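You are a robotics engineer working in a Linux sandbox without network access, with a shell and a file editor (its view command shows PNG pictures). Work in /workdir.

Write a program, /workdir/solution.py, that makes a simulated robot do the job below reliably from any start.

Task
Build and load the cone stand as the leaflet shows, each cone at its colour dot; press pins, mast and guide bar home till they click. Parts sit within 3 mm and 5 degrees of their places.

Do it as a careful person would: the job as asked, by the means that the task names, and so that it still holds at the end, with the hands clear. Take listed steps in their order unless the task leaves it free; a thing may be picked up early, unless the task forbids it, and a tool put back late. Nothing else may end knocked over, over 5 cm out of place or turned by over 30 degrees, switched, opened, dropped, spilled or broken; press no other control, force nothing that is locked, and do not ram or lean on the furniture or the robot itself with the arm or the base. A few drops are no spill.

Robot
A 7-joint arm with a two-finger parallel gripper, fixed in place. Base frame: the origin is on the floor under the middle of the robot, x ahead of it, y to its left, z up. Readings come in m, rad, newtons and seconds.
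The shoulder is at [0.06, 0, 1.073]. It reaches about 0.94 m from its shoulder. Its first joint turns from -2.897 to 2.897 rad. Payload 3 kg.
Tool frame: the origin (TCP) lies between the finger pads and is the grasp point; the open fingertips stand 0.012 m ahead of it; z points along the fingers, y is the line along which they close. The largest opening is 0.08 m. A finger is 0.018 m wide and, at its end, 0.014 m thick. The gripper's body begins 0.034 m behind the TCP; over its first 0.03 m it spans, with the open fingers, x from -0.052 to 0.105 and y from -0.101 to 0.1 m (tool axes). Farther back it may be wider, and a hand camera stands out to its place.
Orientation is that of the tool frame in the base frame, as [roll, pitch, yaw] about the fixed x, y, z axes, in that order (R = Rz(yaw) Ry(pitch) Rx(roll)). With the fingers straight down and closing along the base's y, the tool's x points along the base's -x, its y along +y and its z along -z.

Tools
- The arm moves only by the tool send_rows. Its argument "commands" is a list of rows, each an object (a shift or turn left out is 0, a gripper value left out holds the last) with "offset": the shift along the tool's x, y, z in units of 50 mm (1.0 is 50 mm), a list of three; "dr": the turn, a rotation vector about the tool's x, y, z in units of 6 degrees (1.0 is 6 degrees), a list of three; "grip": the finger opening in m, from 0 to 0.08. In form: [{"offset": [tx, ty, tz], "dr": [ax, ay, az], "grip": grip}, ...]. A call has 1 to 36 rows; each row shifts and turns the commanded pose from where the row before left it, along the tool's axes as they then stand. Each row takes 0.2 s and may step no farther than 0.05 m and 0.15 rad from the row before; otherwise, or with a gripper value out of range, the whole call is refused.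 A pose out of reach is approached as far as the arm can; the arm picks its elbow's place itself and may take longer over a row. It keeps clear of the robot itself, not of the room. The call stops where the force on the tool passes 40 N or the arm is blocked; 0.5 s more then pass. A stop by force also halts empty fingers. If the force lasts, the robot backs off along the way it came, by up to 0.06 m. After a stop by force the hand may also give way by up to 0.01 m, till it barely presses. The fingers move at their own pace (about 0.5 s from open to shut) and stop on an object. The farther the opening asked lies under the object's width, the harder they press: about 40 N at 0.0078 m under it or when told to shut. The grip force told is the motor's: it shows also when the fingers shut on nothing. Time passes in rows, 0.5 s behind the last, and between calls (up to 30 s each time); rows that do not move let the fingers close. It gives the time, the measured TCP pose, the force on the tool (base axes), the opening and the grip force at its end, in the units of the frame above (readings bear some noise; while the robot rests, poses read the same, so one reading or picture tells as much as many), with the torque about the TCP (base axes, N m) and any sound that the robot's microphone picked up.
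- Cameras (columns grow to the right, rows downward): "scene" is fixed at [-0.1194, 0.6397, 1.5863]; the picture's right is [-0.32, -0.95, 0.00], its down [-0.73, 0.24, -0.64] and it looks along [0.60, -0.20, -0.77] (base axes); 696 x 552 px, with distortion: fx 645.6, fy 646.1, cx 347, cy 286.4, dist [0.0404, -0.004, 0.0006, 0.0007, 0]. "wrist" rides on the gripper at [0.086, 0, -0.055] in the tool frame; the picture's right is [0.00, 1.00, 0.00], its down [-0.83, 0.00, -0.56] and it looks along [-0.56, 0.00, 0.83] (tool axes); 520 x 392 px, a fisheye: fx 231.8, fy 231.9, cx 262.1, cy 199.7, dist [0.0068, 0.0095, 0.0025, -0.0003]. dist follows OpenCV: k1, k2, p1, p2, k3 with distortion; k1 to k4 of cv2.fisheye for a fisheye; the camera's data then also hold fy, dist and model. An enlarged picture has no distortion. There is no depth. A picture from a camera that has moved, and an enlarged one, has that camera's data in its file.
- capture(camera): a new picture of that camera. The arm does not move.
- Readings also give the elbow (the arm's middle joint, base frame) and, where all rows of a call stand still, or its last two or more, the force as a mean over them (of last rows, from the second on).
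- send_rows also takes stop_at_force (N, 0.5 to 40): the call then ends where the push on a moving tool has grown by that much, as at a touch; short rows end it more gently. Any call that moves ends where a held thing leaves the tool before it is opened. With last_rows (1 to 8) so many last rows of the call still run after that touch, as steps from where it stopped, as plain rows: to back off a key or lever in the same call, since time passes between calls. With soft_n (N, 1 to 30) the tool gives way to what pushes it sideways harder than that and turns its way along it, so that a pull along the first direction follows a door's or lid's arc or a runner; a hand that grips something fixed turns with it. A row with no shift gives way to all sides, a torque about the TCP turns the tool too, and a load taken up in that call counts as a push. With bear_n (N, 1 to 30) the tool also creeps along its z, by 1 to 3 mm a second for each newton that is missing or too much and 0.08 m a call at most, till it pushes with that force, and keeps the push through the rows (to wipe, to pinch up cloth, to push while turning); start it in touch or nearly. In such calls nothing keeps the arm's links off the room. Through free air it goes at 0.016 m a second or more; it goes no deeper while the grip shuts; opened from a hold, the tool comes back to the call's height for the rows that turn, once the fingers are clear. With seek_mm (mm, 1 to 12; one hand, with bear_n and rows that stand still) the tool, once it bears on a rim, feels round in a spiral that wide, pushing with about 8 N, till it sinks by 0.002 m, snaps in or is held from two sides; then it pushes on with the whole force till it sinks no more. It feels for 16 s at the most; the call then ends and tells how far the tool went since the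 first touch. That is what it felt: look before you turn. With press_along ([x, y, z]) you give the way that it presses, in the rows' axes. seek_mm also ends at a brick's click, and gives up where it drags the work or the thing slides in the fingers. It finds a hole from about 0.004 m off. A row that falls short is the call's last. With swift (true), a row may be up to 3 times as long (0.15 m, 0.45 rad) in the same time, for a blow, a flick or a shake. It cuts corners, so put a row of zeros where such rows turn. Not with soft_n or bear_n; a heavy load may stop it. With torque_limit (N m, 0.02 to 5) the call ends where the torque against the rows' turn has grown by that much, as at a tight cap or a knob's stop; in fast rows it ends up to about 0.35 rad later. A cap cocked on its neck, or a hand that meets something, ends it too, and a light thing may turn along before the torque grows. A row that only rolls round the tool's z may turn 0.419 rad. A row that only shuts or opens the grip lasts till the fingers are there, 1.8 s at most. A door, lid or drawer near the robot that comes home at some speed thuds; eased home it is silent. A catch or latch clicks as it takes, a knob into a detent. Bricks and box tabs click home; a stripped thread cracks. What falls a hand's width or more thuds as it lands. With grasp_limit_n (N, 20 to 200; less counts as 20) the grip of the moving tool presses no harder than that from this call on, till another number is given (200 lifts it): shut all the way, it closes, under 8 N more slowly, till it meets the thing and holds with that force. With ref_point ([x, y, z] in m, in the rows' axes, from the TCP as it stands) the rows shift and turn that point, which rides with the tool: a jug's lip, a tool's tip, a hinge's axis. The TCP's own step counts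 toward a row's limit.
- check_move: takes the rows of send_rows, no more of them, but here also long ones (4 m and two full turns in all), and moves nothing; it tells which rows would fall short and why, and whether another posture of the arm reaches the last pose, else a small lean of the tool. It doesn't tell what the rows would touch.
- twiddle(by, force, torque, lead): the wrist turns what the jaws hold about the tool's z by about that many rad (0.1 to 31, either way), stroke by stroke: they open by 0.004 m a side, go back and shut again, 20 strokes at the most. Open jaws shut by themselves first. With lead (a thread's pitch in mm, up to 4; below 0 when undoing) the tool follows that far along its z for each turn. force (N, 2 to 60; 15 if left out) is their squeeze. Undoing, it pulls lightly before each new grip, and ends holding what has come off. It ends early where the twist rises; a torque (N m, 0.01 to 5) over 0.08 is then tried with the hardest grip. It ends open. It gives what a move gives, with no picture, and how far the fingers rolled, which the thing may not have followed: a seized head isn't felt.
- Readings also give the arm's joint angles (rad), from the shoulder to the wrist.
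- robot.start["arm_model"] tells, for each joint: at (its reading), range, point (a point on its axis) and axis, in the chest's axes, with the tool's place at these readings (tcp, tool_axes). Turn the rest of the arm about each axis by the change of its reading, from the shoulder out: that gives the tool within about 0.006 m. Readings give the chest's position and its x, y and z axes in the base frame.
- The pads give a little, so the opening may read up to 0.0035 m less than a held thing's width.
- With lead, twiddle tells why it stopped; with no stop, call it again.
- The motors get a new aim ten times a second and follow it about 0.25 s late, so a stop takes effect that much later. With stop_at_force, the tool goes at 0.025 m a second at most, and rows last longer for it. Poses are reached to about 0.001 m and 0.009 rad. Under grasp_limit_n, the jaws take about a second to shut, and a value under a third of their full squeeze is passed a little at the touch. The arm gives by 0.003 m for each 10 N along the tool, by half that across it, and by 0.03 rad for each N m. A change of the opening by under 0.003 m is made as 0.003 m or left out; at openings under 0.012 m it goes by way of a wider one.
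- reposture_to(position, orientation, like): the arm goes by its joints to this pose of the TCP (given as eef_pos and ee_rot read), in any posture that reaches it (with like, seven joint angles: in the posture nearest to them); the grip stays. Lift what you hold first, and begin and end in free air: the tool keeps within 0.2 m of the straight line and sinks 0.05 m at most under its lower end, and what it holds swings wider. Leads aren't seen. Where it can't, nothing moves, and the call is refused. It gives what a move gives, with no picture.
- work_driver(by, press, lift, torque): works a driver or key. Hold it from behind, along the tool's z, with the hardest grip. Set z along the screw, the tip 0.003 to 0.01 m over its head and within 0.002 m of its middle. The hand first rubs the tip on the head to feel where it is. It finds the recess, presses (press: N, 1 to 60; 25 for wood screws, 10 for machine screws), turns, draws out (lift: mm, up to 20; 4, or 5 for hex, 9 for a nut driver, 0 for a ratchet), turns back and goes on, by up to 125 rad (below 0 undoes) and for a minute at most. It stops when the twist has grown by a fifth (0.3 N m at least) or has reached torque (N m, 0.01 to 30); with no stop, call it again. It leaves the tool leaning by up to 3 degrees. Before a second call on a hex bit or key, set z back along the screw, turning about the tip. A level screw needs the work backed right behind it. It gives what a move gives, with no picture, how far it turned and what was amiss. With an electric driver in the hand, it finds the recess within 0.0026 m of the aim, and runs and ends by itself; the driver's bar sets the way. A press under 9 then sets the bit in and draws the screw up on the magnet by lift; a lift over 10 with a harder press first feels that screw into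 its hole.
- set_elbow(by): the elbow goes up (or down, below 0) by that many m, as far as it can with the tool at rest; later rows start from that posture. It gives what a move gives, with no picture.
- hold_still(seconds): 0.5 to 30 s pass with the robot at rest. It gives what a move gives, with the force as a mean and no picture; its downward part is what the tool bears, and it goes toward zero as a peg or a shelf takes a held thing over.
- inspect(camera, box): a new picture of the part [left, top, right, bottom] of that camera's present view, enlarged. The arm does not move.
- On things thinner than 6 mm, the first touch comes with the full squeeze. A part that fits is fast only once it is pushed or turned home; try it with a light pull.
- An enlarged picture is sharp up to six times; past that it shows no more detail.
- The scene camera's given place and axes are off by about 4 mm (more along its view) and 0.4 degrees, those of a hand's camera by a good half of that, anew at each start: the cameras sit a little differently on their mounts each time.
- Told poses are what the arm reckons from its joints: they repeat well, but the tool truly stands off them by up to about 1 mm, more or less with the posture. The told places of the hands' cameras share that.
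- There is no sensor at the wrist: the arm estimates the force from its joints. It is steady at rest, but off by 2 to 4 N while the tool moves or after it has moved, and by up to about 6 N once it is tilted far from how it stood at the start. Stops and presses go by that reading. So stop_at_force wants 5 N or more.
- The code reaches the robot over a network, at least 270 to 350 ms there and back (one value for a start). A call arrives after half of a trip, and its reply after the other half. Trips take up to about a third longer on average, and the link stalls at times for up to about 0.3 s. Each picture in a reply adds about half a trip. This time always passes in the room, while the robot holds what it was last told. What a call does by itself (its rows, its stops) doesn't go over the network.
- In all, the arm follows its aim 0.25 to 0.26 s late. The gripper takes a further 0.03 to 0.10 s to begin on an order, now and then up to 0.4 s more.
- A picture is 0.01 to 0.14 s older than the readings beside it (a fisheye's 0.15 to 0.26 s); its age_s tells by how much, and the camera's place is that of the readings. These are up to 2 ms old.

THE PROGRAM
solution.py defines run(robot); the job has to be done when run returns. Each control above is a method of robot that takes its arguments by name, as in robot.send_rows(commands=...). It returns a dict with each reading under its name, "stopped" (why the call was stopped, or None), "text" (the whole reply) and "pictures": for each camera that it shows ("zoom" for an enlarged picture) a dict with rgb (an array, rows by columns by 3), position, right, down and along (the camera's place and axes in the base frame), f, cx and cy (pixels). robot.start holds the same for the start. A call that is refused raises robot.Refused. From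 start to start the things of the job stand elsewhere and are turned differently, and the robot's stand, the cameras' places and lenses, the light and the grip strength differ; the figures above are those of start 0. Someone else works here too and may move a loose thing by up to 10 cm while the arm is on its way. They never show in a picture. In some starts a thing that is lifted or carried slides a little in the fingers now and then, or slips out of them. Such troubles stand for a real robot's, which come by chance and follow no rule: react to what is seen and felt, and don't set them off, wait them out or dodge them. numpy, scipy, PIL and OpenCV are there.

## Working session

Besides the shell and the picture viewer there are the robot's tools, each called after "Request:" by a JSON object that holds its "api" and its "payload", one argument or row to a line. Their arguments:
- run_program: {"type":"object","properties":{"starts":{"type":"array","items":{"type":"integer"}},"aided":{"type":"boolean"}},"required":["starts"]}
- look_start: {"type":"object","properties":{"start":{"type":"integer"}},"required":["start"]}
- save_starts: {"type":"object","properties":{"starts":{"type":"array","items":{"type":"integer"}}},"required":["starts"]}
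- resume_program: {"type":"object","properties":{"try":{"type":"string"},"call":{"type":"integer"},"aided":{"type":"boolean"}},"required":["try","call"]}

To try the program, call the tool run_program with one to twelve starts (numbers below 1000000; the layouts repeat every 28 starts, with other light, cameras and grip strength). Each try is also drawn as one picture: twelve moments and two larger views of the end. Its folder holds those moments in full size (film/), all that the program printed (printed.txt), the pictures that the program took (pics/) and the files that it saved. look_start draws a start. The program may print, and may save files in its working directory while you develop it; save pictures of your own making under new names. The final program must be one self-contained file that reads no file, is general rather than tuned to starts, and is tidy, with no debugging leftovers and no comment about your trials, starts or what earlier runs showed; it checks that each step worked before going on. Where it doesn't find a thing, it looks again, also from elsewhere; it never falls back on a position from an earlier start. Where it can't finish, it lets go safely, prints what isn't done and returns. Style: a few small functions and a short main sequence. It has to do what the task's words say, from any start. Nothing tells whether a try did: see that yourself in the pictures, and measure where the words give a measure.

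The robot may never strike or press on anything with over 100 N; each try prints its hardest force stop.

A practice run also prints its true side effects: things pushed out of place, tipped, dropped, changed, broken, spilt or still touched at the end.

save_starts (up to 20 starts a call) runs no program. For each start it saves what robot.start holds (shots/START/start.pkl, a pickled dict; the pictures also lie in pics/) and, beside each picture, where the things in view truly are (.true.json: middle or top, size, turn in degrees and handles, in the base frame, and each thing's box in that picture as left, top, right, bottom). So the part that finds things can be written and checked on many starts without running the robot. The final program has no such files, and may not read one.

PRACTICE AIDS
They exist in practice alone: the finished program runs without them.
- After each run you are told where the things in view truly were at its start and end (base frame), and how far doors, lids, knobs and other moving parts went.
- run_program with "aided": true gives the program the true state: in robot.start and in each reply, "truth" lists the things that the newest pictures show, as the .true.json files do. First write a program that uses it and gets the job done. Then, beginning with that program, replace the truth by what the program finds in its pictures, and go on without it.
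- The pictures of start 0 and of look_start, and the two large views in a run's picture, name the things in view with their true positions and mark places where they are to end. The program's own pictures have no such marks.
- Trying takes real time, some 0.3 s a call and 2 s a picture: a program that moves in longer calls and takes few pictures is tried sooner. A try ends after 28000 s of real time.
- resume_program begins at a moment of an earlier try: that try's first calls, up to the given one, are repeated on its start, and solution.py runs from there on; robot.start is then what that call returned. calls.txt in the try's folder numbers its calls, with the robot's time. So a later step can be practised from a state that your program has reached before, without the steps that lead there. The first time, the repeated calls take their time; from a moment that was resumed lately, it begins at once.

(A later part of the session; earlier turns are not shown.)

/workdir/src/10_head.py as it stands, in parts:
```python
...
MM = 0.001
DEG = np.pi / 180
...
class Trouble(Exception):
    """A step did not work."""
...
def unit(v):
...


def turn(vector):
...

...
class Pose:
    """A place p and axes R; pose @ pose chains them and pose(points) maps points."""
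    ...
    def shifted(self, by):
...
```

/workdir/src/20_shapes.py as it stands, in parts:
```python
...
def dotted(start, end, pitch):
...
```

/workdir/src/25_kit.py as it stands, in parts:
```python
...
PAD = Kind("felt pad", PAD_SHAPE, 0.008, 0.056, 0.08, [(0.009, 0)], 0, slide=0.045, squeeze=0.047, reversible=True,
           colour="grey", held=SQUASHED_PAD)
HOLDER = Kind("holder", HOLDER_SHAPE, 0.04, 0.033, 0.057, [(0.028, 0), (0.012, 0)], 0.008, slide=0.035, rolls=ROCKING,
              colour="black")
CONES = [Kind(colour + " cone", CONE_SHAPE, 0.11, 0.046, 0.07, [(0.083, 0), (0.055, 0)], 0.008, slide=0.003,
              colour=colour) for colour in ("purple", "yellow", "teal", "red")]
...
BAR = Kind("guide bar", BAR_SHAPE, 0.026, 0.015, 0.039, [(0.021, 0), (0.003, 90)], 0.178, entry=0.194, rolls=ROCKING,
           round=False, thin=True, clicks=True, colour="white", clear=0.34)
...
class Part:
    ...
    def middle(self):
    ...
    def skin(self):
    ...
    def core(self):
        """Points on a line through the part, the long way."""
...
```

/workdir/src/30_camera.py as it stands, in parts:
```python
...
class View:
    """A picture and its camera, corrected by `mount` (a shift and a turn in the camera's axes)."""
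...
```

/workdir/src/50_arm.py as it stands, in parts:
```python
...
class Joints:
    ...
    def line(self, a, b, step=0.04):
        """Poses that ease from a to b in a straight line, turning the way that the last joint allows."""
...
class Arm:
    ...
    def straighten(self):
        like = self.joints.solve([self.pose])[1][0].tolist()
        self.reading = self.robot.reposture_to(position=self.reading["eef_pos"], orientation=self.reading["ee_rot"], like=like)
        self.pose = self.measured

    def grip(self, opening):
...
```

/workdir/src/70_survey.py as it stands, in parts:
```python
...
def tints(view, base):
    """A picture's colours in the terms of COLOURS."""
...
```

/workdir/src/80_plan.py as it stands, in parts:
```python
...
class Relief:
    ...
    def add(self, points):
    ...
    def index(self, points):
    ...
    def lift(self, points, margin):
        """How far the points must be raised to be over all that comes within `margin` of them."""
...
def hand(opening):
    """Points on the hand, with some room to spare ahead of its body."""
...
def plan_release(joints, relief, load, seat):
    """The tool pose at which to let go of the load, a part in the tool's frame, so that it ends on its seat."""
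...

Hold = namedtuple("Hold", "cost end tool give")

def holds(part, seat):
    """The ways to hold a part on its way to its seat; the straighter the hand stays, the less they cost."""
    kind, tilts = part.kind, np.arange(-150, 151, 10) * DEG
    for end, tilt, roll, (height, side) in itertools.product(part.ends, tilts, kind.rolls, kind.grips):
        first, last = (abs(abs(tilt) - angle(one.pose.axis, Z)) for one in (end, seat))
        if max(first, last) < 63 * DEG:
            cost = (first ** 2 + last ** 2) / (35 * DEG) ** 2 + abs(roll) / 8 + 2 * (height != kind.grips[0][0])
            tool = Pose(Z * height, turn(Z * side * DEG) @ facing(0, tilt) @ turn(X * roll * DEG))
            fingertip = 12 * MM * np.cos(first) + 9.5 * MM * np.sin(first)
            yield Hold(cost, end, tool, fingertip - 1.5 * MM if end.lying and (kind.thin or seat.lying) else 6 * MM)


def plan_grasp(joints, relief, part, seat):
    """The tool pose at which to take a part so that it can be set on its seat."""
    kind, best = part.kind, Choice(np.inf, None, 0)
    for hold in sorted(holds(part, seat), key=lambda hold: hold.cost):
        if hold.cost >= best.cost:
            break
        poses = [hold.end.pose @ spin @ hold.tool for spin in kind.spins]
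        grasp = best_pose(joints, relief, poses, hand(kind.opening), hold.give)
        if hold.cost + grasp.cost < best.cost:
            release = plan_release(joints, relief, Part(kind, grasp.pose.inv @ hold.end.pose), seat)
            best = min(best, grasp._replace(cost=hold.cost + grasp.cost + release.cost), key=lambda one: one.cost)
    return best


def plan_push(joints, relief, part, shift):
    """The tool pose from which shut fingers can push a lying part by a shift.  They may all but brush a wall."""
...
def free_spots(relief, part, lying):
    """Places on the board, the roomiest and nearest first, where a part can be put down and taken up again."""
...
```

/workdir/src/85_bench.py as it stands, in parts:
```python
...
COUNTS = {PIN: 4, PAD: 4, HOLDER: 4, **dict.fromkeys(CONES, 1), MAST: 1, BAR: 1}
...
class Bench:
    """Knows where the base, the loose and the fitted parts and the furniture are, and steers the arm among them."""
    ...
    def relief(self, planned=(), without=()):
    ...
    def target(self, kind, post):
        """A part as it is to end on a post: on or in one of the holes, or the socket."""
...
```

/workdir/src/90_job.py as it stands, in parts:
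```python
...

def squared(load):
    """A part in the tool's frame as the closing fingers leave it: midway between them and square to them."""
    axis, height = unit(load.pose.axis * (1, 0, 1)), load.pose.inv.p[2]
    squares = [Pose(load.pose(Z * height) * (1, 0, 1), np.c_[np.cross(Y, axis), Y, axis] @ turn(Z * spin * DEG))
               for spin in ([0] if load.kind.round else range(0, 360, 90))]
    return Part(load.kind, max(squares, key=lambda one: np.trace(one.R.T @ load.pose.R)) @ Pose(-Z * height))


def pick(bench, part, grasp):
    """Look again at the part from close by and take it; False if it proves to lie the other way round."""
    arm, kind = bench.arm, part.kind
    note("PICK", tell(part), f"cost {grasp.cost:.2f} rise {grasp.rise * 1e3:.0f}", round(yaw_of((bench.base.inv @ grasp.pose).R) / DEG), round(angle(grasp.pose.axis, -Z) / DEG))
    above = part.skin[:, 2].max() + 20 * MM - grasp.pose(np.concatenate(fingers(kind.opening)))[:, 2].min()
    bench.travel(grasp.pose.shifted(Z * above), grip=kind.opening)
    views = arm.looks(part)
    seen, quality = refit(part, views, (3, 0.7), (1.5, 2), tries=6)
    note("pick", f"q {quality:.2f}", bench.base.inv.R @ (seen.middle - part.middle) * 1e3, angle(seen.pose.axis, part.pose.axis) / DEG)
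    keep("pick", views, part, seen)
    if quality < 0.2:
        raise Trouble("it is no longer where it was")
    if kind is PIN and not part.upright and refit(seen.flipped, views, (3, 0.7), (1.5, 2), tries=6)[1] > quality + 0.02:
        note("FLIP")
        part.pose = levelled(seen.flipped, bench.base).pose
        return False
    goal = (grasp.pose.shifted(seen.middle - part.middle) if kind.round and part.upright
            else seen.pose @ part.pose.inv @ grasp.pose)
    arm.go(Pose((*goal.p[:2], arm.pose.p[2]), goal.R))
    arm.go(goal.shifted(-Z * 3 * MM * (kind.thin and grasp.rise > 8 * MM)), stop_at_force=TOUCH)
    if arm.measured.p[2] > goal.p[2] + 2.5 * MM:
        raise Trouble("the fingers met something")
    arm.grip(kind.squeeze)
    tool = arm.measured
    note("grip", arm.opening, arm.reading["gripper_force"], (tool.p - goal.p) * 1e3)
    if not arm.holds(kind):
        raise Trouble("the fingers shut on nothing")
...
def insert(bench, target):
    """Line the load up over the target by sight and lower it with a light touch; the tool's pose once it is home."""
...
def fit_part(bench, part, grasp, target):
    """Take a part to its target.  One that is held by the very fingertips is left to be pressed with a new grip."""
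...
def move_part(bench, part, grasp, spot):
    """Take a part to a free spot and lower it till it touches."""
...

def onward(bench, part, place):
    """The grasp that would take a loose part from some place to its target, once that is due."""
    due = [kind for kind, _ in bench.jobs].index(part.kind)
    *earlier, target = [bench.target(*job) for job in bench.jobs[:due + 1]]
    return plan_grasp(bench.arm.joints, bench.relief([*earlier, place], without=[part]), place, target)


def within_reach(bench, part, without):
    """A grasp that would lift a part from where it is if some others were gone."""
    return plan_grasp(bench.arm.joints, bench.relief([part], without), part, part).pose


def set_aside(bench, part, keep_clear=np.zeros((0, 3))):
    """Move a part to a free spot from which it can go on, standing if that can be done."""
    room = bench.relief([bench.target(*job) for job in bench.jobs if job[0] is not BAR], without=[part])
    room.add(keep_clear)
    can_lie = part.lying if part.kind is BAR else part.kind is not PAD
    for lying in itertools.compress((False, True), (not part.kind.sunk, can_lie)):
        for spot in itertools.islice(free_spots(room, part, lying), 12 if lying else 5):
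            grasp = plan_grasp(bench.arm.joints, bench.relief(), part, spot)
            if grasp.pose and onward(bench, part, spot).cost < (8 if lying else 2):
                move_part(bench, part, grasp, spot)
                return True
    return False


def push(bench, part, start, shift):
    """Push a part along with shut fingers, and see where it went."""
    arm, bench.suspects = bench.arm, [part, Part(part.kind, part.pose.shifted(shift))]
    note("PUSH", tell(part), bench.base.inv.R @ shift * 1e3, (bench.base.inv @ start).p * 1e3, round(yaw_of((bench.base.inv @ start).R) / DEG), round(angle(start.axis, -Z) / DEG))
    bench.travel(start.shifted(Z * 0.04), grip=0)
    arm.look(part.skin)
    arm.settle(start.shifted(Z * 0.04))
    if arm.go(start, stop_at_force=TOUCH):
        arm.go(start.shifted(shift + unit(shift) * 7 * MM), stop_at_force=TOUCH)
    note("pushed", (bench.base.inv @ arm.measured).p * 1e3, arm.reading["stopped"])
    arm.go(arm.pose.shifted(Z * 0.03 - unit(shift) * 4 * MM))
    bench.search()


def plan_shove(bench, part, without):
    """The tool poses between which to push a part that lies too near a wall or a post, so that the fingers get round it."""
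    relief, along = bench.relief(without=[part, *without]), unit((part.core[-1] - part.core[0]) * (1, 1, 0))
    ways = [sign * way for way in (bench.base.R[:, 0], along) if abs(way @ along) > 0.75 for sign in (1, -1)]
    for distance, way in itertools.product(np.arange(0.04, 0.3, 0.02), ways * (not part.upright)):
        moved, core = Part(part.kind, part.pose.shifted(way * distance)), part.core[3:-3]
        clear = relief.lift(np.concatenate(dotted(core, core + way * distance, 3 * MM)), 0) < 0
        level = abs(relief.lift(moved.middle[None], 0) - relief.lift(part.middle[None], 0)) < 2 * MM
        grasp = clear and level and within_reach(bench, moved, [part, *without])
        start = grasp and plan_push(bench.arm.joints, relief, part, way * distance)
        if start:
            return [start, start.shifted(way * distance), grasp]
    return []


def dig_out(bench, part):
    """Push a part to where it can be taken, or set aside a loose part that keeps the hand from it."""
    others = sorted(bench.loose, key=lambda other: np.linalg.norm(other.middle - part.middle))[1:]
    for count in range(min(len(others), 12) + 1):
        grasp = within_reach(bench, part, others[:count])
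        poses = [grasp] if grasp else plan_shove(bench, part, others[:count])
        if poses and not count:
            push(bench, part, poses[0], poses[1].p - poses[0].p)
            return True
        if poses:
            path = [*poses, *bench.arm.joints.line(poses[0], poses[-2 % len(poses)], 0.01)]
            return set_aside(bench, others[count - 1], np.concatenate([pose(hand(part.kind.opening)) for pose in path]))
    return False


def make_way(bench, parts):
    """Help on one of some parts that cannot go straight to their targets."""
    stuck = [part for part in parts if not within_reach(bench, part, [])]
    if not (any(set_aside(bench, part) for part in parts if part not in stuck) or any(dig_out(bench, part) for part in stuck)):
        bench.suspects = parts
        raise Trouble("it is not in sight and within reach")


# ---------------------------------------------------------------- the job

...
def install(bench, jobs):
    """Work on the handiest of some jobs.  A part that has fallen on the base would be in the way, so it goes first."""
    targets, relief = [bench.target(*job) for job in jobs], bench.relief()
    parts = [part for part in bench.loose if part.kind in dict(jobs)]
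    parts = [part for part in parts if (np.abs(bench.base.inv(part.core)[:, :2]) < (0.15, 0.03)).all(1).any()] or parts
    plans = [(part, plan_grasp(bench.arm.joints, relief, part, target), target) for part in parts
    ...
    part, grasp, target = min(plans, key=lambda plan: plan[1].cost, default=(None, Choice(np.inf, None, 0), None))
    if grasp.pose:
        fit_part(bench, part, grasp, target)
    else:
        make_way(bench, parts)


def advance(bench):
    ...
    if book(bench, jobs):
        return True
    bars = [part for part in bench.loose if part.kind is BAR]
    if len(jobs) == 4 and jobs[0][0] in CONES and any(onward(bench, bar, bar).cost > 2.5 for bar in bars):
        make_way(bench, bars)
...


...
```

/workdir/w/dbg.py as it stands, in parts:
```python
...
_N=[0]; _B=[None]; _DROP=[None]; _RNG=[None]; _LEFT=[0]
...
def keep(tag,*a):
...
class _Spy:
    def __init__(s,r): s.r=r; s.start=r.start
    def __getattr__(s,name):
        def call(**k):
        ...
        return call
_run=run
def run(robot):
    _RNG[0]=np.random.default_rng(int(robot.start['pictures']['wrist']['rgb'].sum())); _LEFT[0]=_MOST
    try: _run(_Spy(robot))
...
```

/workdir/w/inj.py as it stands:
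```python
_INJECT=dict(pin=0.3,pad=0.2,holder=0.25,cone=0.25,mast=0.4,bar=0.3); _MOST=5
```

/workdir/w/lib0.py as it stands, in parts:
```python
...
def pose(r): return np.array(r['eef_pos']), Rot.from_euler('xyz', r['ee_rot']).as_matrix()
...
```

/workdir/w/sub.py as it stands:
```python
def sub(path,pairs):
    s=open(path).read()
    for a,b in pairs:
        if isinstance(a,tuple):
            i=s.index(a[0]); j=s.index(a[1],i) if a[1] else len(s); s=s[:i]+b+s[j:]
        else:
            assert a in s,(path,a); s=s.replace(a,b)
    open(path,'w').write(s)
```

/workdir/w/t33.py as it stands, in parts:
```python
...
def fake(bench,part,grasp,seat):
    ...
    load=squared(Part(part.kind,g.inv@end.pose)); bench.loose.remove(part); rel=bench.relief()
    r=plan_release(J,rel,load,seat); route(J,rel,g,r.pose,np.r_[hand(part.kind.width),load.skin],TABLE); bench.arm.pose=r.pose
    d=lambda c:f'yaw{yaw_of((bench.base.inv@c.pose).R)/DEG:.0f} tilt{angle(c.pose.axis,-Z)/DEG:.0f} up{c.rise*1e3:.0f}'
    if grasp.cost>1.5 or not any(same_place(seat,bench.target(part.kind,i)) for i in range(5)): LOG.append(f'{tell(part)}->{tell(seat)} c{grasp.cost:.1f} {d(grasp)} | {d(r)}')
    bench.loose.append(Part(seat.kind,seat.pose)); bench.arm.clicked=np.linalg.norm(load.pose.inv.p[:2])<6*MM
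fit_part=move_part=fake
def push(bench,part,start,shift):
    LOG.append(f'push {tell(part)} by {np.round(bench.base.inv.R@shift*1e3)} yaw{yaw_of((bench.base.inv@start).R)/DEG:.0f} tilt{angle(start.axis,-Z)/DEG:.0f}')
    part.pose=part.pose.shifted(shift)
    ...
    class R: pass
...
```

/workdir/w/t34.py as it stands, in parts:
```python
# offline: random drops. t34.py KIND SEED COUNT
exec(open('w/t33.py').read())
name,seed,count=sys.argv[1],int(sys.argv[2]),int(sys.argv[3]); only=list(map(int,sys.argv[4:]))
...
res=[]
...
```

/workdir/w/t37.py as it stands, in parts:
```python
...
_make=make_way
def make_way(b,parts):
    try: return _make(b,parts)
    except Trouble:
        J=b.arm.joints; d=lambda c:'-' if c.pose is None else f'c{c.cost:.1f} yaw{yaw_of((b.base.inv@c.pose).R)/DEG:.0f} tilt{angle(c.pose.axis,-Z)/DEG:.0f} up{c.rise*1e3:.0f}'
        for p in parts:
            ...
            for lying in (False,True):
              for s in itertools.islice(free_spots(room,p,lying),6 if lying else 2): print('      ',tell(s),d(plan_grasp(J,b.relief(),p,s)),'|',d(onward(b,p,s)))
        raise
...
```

```bash
cd /workdir; python3 - <<'E'
import sys; sys.path.insert(0,'w')
from sub import sub
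sub('src/90_job.py',[(("def set_aside","def push"),
'''def set_aside(bench, part, keep_clear=np.zeros((0, 3))):
    """Move a part to a free spot from which it can go on easily, standing if that can be done."""
    room = bench.relief([bench.target(*job) for job in bench.jobs if job[0] is not BAR], without=[part])
    room.add(keep_clear)
    can_lie = part.lying if part.kind is BAR else part.kind is not PAD
    for lying in itertools.compress((False, True), (not part.kind.sunk, can_lie)):
        spots = [(onward(bench, part, spot).cost, spot) for spot in itertools.islice(free_spots(room, part, lying), 5 + 15 * lying)]
        for cost, spot in sorted(spots, key=lambda one: round(one[0])):
            grasp = plan_grasp(bench.arm.joints, bench.relief(), part, spot)
            if grasp.pose and cost < easy(spot):
                move_part(bench, part, grasp, spot)
                return True
    return False


'''),
("def onward(",'''def easy(part):
    """The most that a plan for a part should cost."""
    return 2.5 if part.upright else 10


def onward('''),
(("def make_way","# ---------------------------------------------------------------- the job"),
'''def make_way(bench, parts):
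    """Help on one of some parts that cannot go straight to their targets; False if there is no way to."""
    stuck = [part for part in parts if not within_reach(bench, part, [])]
    return any(set_aside(bench, part) for part in parts if part not in stuck) or any(dig_out(bench, part) for part in stuck)


'''),
("""    if grasp.pose:
        fit_part(bench, part, grasp, target)
    else:
        make_way(bench, parts)
""","""    if grasp.cost < 10 or not make_way(bench, parts):
        if grasp.pose is None:
            bench.suspects = parts
            raise Trouble("it is not in sight and within reach")
        fit_part(bench, part, grasp, target)
"""),
(("    bars = [part for part in bench.loose if part.kind is BAR]","    return False\n\n\ndef do_next"),
"""    bars = [part for part in bench.loose if part.kind is BAR and len(jobs) == 4 and jobs[0][0] in CONES]
    if not make_way(bench, [bar for bar in bars if onward(bench, bar, bar).cost > easy(bar)]):
        install(bench, jobs)
""")])
sub('w/t33.py',[("r=plan_release(J,rel,load,seat); route","r=plan_release(J,rel,load,seat)\n    if r.pose is None: raise Trouble('no room after squaring')\n    route")])
E
export OMP_NUM_THREADS=1; (timeout 570 python3 w/t33.py 28 29 33 40 41; timeout 400 python3 w/t34.py pad 1 30|grep -v " ok ")  > w/o1.txt & timeout 570 python3 w/t34.py bar 1 20 | cut -c1-200; wait; cut -c1-200 w/o1.txt
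```

```text
0 29 fitted 0 guid(249,-105,-14|97^-179) ok 1s guid
28 18 [] ok 12s 
    felt(328,128,-11|0^132)->felt(117,0,4|0^-0) c1.6 yaw42 tilt10 up0 | yaw120 tilt10 up31 
    guid(-29,135,-9|0^-0)->guid(210,-120,-9|0^-0) c0.5 yaw180 tilt0 up0 | yaw0 tilt0 up0
29 18 [] ok 13s 
    felt(328,128,-11|0^109)->felt(117,0,4|0^0) c1.5 yaw64 tilt10 up0 | yaw120 tilt10 up31 
    guid(-18,157,-9|0^5)->guid(210,-120,-9|0^0) c2.4 yaw-175 tilt10 up0 | yaw-0 tilt0 up0 
    red(-355,161,33|0^-171)->red(117,0,63|0^0) c6.2 yaw112 tilt50 up0 | yaw180 tilt50 up0
33 18 [] ok 20s 
    mast(166,128,83|0^-176)->mast(180,-90,-16|90^0) c5.3 yaw-1 tilt40 up0 | yaw-0 tilt50 up11 
    guid(-30,135,-9|0^0)->guid(210,90,-9|0^0) c0.7 yaw-180 tilt0 up0 | yaw-0 tilt0 up0 
    mast(180,-90,-16|90^0)->mast(-0,58,89|0^0) c4.8 yaw-0 tilt50 up11 | yaw180 tilt40 up0
40 18 [] ok 11s 
    felt(235,129,-11|0^-111)->felt(39,0,4|0^0) c1.9 yaw144 tilt10 up0 | yaw165 tilt10 up31 
    felt(328,129,-11|0^160)->felt(117,0,4|0^0) c1.9 yaw70 tilt20 up1 | yaw120 tilt20 up31 
    guid(-8,153,-9|0^13)->guid(210,-120,-9|0^0) c2.4 yaw-167 tilt10 up0 | yaw-0 tilt0 up0
41 18 ['hold(405,69,-7|23^-2)'] ok 11s 
    guid(-29,135,-9|0^-0)->guid(210,-120,-9|0^0) c1.8 yaw180 tilt10 up0 | yaw-0 tilt0 up0
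4 37 fitted 0 felt(60,78,-18|0^76) FAIL felt pad it is not in sight and wit 4s Traceback (most recent call last):
  File "/workdir/w/t34.py", line 35, in <module>
    r=finish(b,len(b.jobs)-(idx[-1]-due+1)); res.append(r=='ok')
  File "<string>", line 38, in finish
  File "/workdir/src/90_job.py", line 311, in advance
    install(bench, jobs)
    ~~~~~~~^^^^^^^^^^^^^
  File "/workdir/src/90_job.py", line 297, in install
    if grasp.cost < 10 or not make_way(bench, parts):
                              ~~~~~~~~^^^^^^^^^^^^^^
  File "/workdir/src/90_job.py", line 270, in make_way
    return any(set_aside(bench, part) for part in parts if part not in stuck) or any(dig_out(bench, part) for part in stuck)
           ~~~^^^^^^^^^^^^^^^^^^^^^^^^^^^^^^^^^^^^^^^^^^^^^^^^^^^^^^^^^^^^^^^
  File "/workdir/src/90_job.py", line 270, in <genexpr>
    return any(set_aside(bench, part) for part in parts if part not in stuck) or any(dig_out(bench, part) for part in stuck)
               ~~~~~~~~~^^^^^^^^^^^^^
  File "/workdir/src/90_job.py", line 215, in set_aside
    for cost, spot in sorted(spots, key=lambda one: round(one[0])):
                      ~~~~~~^^^^^^^^^^^^^^^^^^^^^^^^^^^^^^^^^^^^^^
  File "/workdir/src/90_job.py", line 215, in <lambda>
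    for cost, spot in sorted(spots, key=lambda one: round(one[0])):
                                                    ~~~~~^^^^^^^^
OverflowError: cannot convert float infinity to integer
Traceback (most recent call last):
  File "/workdir/w/t34.py", line 35, in <module>
    r=finish(b,len(b.jobs)-(idx[-1]-due+1)); res.append(r=='ok')
  File "<string>", line 38, in finish
  File "/workdir/src/90_job.py", line 311, in advance
    install(bench, jobs)
    ~~~~~~~^^^^^^^^^^^^^
  File "/workdir/src/90_job.py", line 297, in install
    if grasp.cost < 10 or not make_way(bench, parts):
                              ~~~~~~~~^^^^^^^^^^^^^^
  File "/workdir/src/90_job.py", line 270, in make_way
    return any(set_aside(bench, part) for part in parts if part not in stuck) or any(dig_out(bench, part) for part in stuck)
                                                                                 ~~~^^^^^^^^^^^^^^^^^^^^^^^^^^^^^^^^^^^^^^^^
  File "/workdir/src/90_job.py", line 270, in <genexpr>
    return any(set_aside(bench, part) for part in parts if part not in stuck) or any(dig_out(bench, part) for part in stuck)
                                                                                     ~~~~~~~^^^^^^^^^^^^^
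  File "/workdir/src/90_job.py", line 263, in dig_out
    return set_aside(bench, others[count - 1], np.concatenate([pose(hand(part.kind.opening)) for pose in path]))
  File "/workdir/src/90_job.py", line 215, in set_aside
    for cost, spot in sorted(spots, key=lambda one: round(one[0])):
                      ~~~~~~^^^^^^^^^^^^^^^^^^^^^^^^^^^^^^^^^^^^^^
  File "/workdir/src/90_job.py", line 215, in <lambda>
    for cost, spot in sorted(spots, key=lambda one: round(one[0])):
                                                    ~~~~~^^^^^^^^
OverflowError: cannot convert float infinity to integer
```

```bash
cd /workdir; sed -i 's/key=lambda one: round(one\[0\]))/key=lambda one: np.round(one[0]))/' src/90_job.py; grep -n "np.round(one" src/90_job.py
export OMP_NUM_THREADS=1; (timeout 560 python3 w/t34.py pad 1 30|grep -v " ok ")  > w/o1.txt 2>&1 & timeout 560 python3 w/t34.py bar 1 20 2>&1| cut -c1-150; wait; cut -c1-150 w/o1.txt
```

```text
215:        for cost, spot in sorted(spots, key=lambda one: np.round(one[0])):
0 29 fitted 0 guid(249,-105,-14|97^-179) ok 1s guid
1 41 fitted 0 guid(210,-113,-14|97^76) FAIL guide bar no room after squaring 5s 
2 36 fitted 0 guid(68,-70,-14|97^-180) FAIL guide bar it is not in sight and wi 28s 
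3 30 fitted 0 guid(187,-99,-14|97^-178) ok 6s guid ; guid
4 37 fitted 0 guid(176,-101,-14|97^-179) ok 6s guid ; guid
5 31 fitted 0 guid(169,-132,-14|97^-156) ok 6s guid ; guid
6 33 fitted 0 guid(199,-129,-14|97^-180) ok 6s guid ; guid
7 28 fitted 0 guid(186,-19,-14|97^82) ok 5s guid ; guid
8 31 fitted 0 guid(227,-62,-14|97^-123) ok 1s guid
9 37 fitted 0 guid(165,-75,-14|97^8) ok 7s guid ; guid
10 37 fitted 0 guid(165,-116,-14|97^-166) ok 6s guid ; guid
11 30 fitted 0 guid(221,-89,-14|97^1) ok 6s guid ; guid
12 37 fitted 0 guid(162,-136,-14|97^-22) ok 6s guid ; guid
13 29 fitted 0 guid(191,-28,-14|97^-101) ok 1s guid
14 36 fitted 0 guid(104,-104,-14|97^-159) ok 6s guid ; guid
15 36 fitted 0 guid(192,-78,-14|97^14) ok 5s guid ; guid
16 36 fitted 0 guid(183,-101,-14|97^-175) ok 5s guid ; guid
17 41 fitted 0 guid(196,-111,-14|97^178) FAIL guide bar no room after squaring 5s 
18 41 fitted 0 guid(75,-88,-14|97^-179) ok 6s guid ; guid
19 31 fitted 0 guid(145,-146,-14|97^31) ok 5s guid ; guid
bar 17 of 20
4 37 fitted 0 felt(60,78,-18|0^76) FAIL felt pad it is not in sight and wit 4s 
9 37 fitted 0 felt(-19,-27,4|0^45) FAIL felt pad it is not in sight and wit 2s 
16 36 fitted 0 felt(70,72,-18|0^111) FAIL felt pad it is not in sight and wit 4s 
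18 41 fitted 2 felt(80,81,-18|0^38) FAIL felt pad it is not in sight and wit 3s 
21 29 fitted 1 felt(-6,-28,4|0^21) FAIL felt pad it is not in sight and wit 2s 
22 40 fitted 0 felt(97,108,-18|0^-135) FAIL felt pad it is not in sight and wit 4s felt
pad 24 of 30
```

```bash
cd /workdir; python3 - <<'E'
import sys; sys.path.insert(0,'w')
from sub import sub
s=open('src/90_job.py').read(); i=s.index('def squared'); j=s.index('def pick'); sq=s[i:j]
sub('src/90_job.py',[(sq,''),
(("def plan_shove","def dig_out"),
'''def plan_shove(bench, part, without):
    """The tool poses that push a part from a wall or a post and then take it.  What may roll is pushed lengthwise."""
    relief, along, flat = bench.relief(without=[part, *without]), unit((part.core[-1] - part.core[0]) * (1, 1, 0)), part.kind in (PAD, HOLDER)
    if part.lying or part.kind is BAR:
        ways = [sign * way for way in (bench.base.R[:, 0], along) if abs(way @ along) > 0.75 for sign in (1, -1)]
    else:
        ways = [bench.base.R @ turn(Z * bearing * DEG) @ X for bearing in range(0, 360 * flat, 45)]
    inner = part.core[3:-3] if part.kind.thin else 0.85 * part.skin[::10] + 0.15 * part.middle
    for distance, way in itertools.product(np.arange(0.04, 0.3, 0.02), ways):
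        moved = Part(part.kind, part.pose.shifted(way * distance))
        clear = relief.lift(np.concatenate(dotted(inner, inner + way * distance, 3 * MM)), 0) < 0
        level = abs(relief.lift(moved.middle[None], 0) - relief.lift(part.middle[None], 0)) < 2 * MM
        start = clear and level and plan_push(bench.arm.joints, relief, part, way * distance)
        grasp = start and within_reach(bench, moved, [part, *without])
        if grasp:
            return [start, start.shifted(way * distance), grasp]
    return []


''')])
sub('src/80_plan.py',[('Hold = namedtuple',sq+'Hold = namedtuple'),
("release = plan_release(joints, relief, Part(kind, grasp.pose.inv @ hold.end.pose), seat)","release = plan_release(joints, relief, squared(Part(kind, grasp.pose.inv @ hold.end.pose)), seat)"),
("fingertip - 1.5 * MM if end.lying and (kind.thin or seat.lying) else 6 * MM)","fingertip - (1.5 if end.lying and (kind.thin or seat.lying) else 6) * MM)")])
E
export OMP_NUM_THREADS=1; (timeout 560 python3 w/t34.py pad 1 30 4 9 16 18 21 22)  > w/o1.txt 2>&1 & (timeout 560 python3 w/t34.py bar 1 20 1 17; python3 w/t34.py holder 1 30 22 8; python3 w/t34.py pin 2 30 26; python3 w/t34.py cone 1 30 20 25) 2>&1| cut -c1-250; wait; cut -c1-250 w/o1.txt
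```

```text
1 41 fitted 0 guid(210,-113,-14|97^76) ok 5s guid(210,-113,-14|97^76)->guid(-210,0,-14|97^90) c8.8 yaw172 tilt38 up12 | yaw-180 tilt37 up4 ; guid(-210,0,-14|97^90)->guid(0,58,191|0^0) c8.2 yaw-180 tilt57 up12 | yaw-90 tilt40 up0
17 41 fitted 0 guid(196,-111,-14|97^178) ok 6s guid(196,-111,-14|97^178)->guid(-240,0,-14|97^90) c7.8 yaw-92 tilt27 up8 | yaw180 tilt27 up0 ; guid(-240,0,-14|97^90)->guid(0,58,191|0^0) c8.2 yaw180 tilt57 up12 | yaw-90 tilt40 up0
bar 2 of 2
22 40 fitted 0 hold(-67,71,-2|180^-9) FAIL holder it is not in sight and withi 74s 
8 31 fitted 0 hold(14,-42,16|98^-6) ok 13s push hold(14,-42,16|98^-6) by [60.  0.  0.] yaw-90 tilt0 ; hold(74,-42,16|98^-6)->hold(90,-120,-4|90^-135) c2.1 yaw174 tilt2 up7 | yaw45 tilt10 up0 ; hold(90,-120,-4|90^-135)->hold(117,0,28|0^1) c4.4 yaw-135
holder 1 of 2
26 40 fitted 0 pin(-124,1,4|90^-19) FAIL pin it is not in sight and within r 13s yell(-215,31,33|0^-180)->yell(180,-90,33|0^-180) c0.0 yaw116 tilt0 up0 | yaw75 tilt0 up0 ; push pin(-124,1,4|90^-19) by [40. -0.  0.] yaw-90 tilt0
pin 0 of 1
20 40 fitted 2 teal(-176,-146,3|94^101) ok 2s teal(-176,-146,3|94^101)->teal(-210,90,33|0^-180) c8.5 yaw-78 tilt37 up8 | yaw-135 tilt60 up0
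25 37 fitted 3 red(-185,20,3|94^82) ok 5s red(-185,20,3|94^82)->red(-240,-90,5|90^180) c3.0 yaw83 tilt28 up6 | yaw180 tilt20 up0 ; red(-240,-90,5|90^180)->red(117,-0,63|0^180) c4.0 yaw180 tilt30 up0 | yaw180 tilt60 up0
cone 2 of 2
4 37 fitted 0 felt(60,78,-18|0^76) ok 22s mast(166,129,83|0^175)->mast(360,-0,-16|90^-90) c6.2 yaw180 tilt60 up0 | yaw90 tilt30 up11 ; push felt(60,78,-18|0^76) by [60.  0.  0.] yaw-90 tilt0 ; felt(120,78,-18|0^76)->felt(117,-0,4|0^-0) c1.7 yaw-104 t
9 37 fitted 0 felt(-19,-27,4|0^45) ok 2s felt(-19,-27,4|0^45)->felt(-117,-0,4|0^-0) c3.0 yaw-90 tilt10 up6 | yaw-120 tilt10 up25
16 36 fitted 0 felt(70,72,-18|0^111) FAIL felt pad it is not in sight and wit 93s 
18 41 fitted 2 felt(80,81,-18|0^38) ok 1s felt(80,81,-18|0^38)->felt(117,0,4|0^0) c2.7 yaw83 tilt10 up6 | yaw60 tilt10 up25
21 29 fitted 1 felt(-6,-28,4|0^21) ok 1s felt(-6,-28,4|0^21)->felt(-39,0,4|0^0) c4.8 yaw81 tilt20 up8 | yaw135 tilt20 up23
22 40 fitted 0 felt(97,108,-18|0^-135) ok 3s felt(328,129,-11|0^160)->felt(39,0,4|0^0) c2.1 yaw55 tilt10 up0 | yaw165 tilt10 up31 ; felt(97,108,-18|0^-135)->felt(117,0,4|0^0) c2.5 yaw150 tilt10 up6 | yaw60 tilt10 up25
pad 5 of 6
```

```bash
cd /workdir; python3 - <<'E'
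import sys; sys.path.insert(0,'w')
from sub import sub
sub('src/90_job.py',[(("def dig_out","def make_way"),
'''def dig_out(bench, part):
    """Push a part to where it can be taken, or set aside the nearest loose part that keeps the hand from it."""
    poses, gone = plan_shove(bench, part, []), []
    if poses:
        push(bench, part, *poses[:2])
        return True
    for other in sorted(bench.loose, key=lambda other: np.linalg.norm(other.middle - part.middle))[1:13]:
        grasp = within_reach(bench, part, [*gone, other])
        poses = [grasp] * 2 if grasp else plan_shove(bench, part, [*gone, other])
        if not poses:
            gone.append(other)
        elif set_aside(bench, other, [pose(hand(part.kind.opening)) for pose in poses + bench.arm.joints.line(*poses[:2])]):
            return True
    return False


'''),
("keep_clear=np.zeros((0, 3))","keep_clear=()"),("    room.add(keep_clear)\n","    for points in keep_clear:\n        room.add(points)\n"),
("def push(bench, part, start, shift):","def push(bench, part, start, end):"),
("    arm, bench.suspects = bench.arm, [part, Part(part.kind, part.pose.shifted(shift))]\n","    arm, shift = bench.arm, end.p - start.p\n    bench.suspects = [part, Part(part.kind, part.pose.shifted(shift))]\n"),
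])
sub('w/t33.py',[("def push(bench,part,start,shift):\n","def push(bench,part,start,end):\n    shift=end.p-start.p\n")])
sub('w/t37.py',[("    try: return _make(b,parts)\n    except Trouble:\n","    if _make(b,parts): return True\n    else:\n"),("        raise\n","        return False\n"),("6 if lying else 2","4 if lying else 1")])
E
export OMP_NUM_THREADS=1; (timeout 560 python3 w/t37.py pad 1 30 16)  > w/o1.txt 2>&1 & (python3 w/t37.py pin 2 30 26; python3 w/t37.py holder 1 30 22 ) 2>&1| cut -c1-350; wait; cut -c1-350 w/o1.txt
```

```text
  stuck pin(-84,1,4|90^-19) edge lift c5.2 yaw161 tilt20 up13
       pin(-210,60,21|0^-180) - | c0.8 yaw105 tilt0 up0
26 40 fitted 0 pin(-124,1,4|90^-19) FAIL pin it is not in sight and within r 15s yell(-215,31,33|0^-180)->yell(180,-90,33|0^-180) c0.0 yaw116 tilt0 up0 | yaw75 tilt0 up0 ; push pin(-124,1,4|90^-19) by [40. -0.  0.] yaw-90 tilt0
pin 0 of 1
  stuck hold(-67,71,-2|180^-9) edge lift -
       hold(210,-90,-2|0^-180) - | c0.1 yaw75 tilt0 up0
       hold(90,-120,-4|90^-90) - | c7.9 yaw90 tilt30 up0
       hold(90,-120,-4|90^-135) - | c4.7 yaw-135 tilt40 up0
       hold(90,-120,-4|90^-45) - | c4.5 yaw-45 tilt40 up0
       hold(120,-120,-4|90^-90) - | c7.8 yaw95 tilt30 up4
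22 40 fitted 0 hold(-67,71,-2|180^-9) FAIL holder it is not in sight and withi 79s 
holder 0 of 1
  stuck felt(70,72,-18|0^111) edge lift -
       felt(270,90,6|90^-0) - | c4.7 yaw0 tilt40 up0
       felt(300,-0,6|90^-90) - | c4.6 yaw90 tilt40 up0
       felt(300,90,6|90^-90) - | c5.7 yaw90 tilt30 up0
       felt(330,0,6|90^-90) - | c4.6 yaw90 tilt40 up0
16 36 fitted 0 felt(70,72,-18|0^111) FAIL felt pad it is not in sight and wit 102s 
pad 0 of 1
```

```bash
cd /workdir; python3 - <<'E'
import sys; sys.path.insert(0,'w')
from sub import sub
sub('src/90_job.py',[(("def onward","def within_reach"),
'''def due(bench, kind):
    """The targets of the jobs up to the first one for a kind of part."""
    return [bench.target(*job) for job in bench.jobs[:[kind for kind, _ in bench.jobs].index(kind) + 1]]


def onward(bench, part, place):
    """The grasp that would take a loose part from some place to its target, once that is due."""
    *earlier, target = due(bench, part.kind)
    return plan_grasp(bench.arm.joints, bench.relief([*earlier, place], without=[part]), place, target)


'''),
("bench.relief([bench.target(*job) for job in bench.jobs if job[0] is not BAR], without=[part])","bench.relief(due(bench, part.kind)[:-1], without=[part])"),
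])
sub('src/50_arm.py',[("""        self.reading = self.robot.reposture_to(position=self.reading["eef_pos"], orientation=self.reading["ee_rot"], like=like)
        self.pose = self.measured
""","""        with suppress(self.robot.Refused):
            self.reading = self.robot.reposture_to(position=self.reading["eef_pos"], orientation=self.reading["ee_rot"], like=like)
            self.pose = self.measured
""")])
sub('w/dbg.py',[("s.start=r.start\n","s.start=r.start; s.Refused=r.Refused\n"),
("_run=run\n",'''_advance=advance
def advance(b):
    keep('state',b.loose,b.fitted,[(k.name,i) for k,i in b.jobs],b.posts,b.arm.mount,b.base,b.stations,b.arm.offset,b.arm.pose,b.arm.clicked,b.suspects)
    return _advance(b)
_stock=Bench.take_stock
def _take(b):
    _stock(b); keep('start',{k:v for k,v in b.arm.robot.start.items() if k!='truth'},b.furniture)
Bench.take_stock=_take
_SEED=[0]
_run=run
'''),("['rgb'].sum()))","['rgb'].sum())+_SEED[0])")])
E
cat > w/res.py <<'E'

def _warm(x):
    t,d=x
    if t=='view':
        v=View.__new__(View); v.__dict__.update(d); v.told=Pose(*d['told']); v.pose=Pose(*d['pose']); v.rgb=cv2.imdecode(d['rgb'],1); v.hidden=np.unpackbits(d['hidden'])[:d['shape'][0]*d['shape'][1]].reshape(d['shape']); v.blurs={}; return v
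    if t=='pose': return Pose(*d)
    if t=='part': return Part({k.name:k for k in COUNTS}[d[0]],Pose(*d[1:]))
    if t=='list': return [_warm(y) for y in d]
    return d
def run(robot):
    import base64,zlib
    L={t:_warm(a) for t,a in pickle.loads(zlib.decompress(base64.b64decode(_BLOB))).items()}
    spy=_Spy(robot); spy.start=L['start'][0]; _N[0]=_CALL; _RNG[0]=np.random.default_rng(_SEED[0]); _LEFT[0]=_MOST
    def restore(b):
        b.loose,b.fitted,jobs,b.posts,b.arm.mount,b.base,b.stations,b.arm.offset,b.arm.pose,b.arm.clicked,b.suspects=L['state']
        b.jobs=[({k.name:k for k in COUNTS}[k],i) for k,i in jobs]; b.furniture=L['start'][1]
        views=L['survey'][0]; b.first_sight=[tints(v,b.base) for v in views]
        keep('survey',views,b.base); keep('start',*L['start'])
        b.arm.reading=robot.start if 'eef_pos' in robot.start else spy.hold_still(seconds=0.5)
        _HOOK(b)
    Bench.take_stock=restore
    try: _run(spy)
    except Exception: print(traceback.format_exc()[-900:])
def _HOOK(b): pass
E
cat > w/mkres.py <<'E'
# mkres.py RUN [CALL 'python'] : list the states, or build a resume program
import sys,pickle,base64,zlib,subprocess
f=open(f'runs/{sys.argv[1]}/log.pkl','rb'); L={}; S=[]
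while True:
    try: t,n,a=pickle.load(f)
    except EOFError: break
    if t in('start','survey'): L.setdefault(t,a)
    if t=='state':
        S.append((n,len(a[1][2][1]),a[1][2][1][0][1][0][1][:4]))
        if len(sys.argv)>2 and n==int(sys.argv[2]): L[t]=a
if len(sys.argv)<3: print(*{n:f'{n}:{k}{c}' for n,c,k in S}.values()); sys.exit()
assert 'state' in L
open('w/_r.py','w').write(f"_CALL={sys.argv[2]}\n_BLOB={base64.b64encode(zlib.compress(pickle.dumps(L)))!r}\n"+(sys.argv[3] if len(sys.argv)>3 else '')+'\n')
subprocess.run(['./build.sh','w/dbg.py','w/res.py','w/_r.py'])
E
export OMP_NUM_THREADS=1; python3 w/t37.py pin 2 30 26 | cut -c1-300
echo "_INJECT=dict(pin=0.35,pad=0.1,holder=0.0,cone=0.2,mast=0.6,bar=0.6); _MOST=5" > w/inj.py; ./build.sh w/dbg.py w/inj.py; python3 -c "import solution"
```

```text
Traceback (most recent call last):
  File "/workdir/w/t37.py", line 16, in <module>
    exec("name,seed,count="+rest)
    ~~~~^^^^^^^^^^^^^^^^^^^^^^^^^
  File "<string>", line 33, in <module>
  File "<string>", line 39, in finish
  File "/workdir/src/90_job.py", line 314, in advance
    install(bench, jobs)
    ~~~~~~~^^^^^^^^^^^^^
  File "/workdir/src/90_job.py", line 300, in install
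    if grasp.cost < 10 or not make_way(bench, parts):
                              ~~~~~~~~^^^^^^^^^^^^^^
  File "/workdir/w/t37.py", line 7, in make_way
    if _make(b,parts): return True
       ~~~~~^^^^^^^^^
  File "/workdir/src/90_job.py", line 273, in make_way
    return any(set_aside(bench, part) for part in parts if part not in stuck) or any(dig_out(bench, part) for part in stuck)
                                                                                 ~~~^^^^^^^^^^^^^^^^^^^^^^^^^^^^^^^^^^^^^^^^
  File "/workdir/src/90_job.py", line 273, in <genexpr>
    return any(set_aside(bench, part) for part in parts if part not in stuck) or any(dig_out(bench, part) for part in stuck)
                                                                                     ~~~~~~~^^^^^^^^^^^^^
  File "/workdir/src/90_job.py", line 265, in dig_out
    elif set_aside(bench, other, [pose(hand(part.kind.opening)) for pose in poses + bench.arm.joints.line(*poses[:2])]):
         ~~~~~~~~~^^^^^^^^^^^^^^^^^^^^^^^^^^^^^^^^^^^^^^^^^^^^^^^^^^^^^^^^^^^^^^^^^^^^^^^^^^^^^^^^^^^^^^^^^^^^^^^^^^^^^
  File "/workdir/src/90_job.py", line 206, in set_aside
    room = bench.relief(due(bench, part.kind)[:-1], without=[part])
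                        ~~~^^^^^^^^^^^^^^^^^^
TypeError: 'numpy.int64' object is not callable
```

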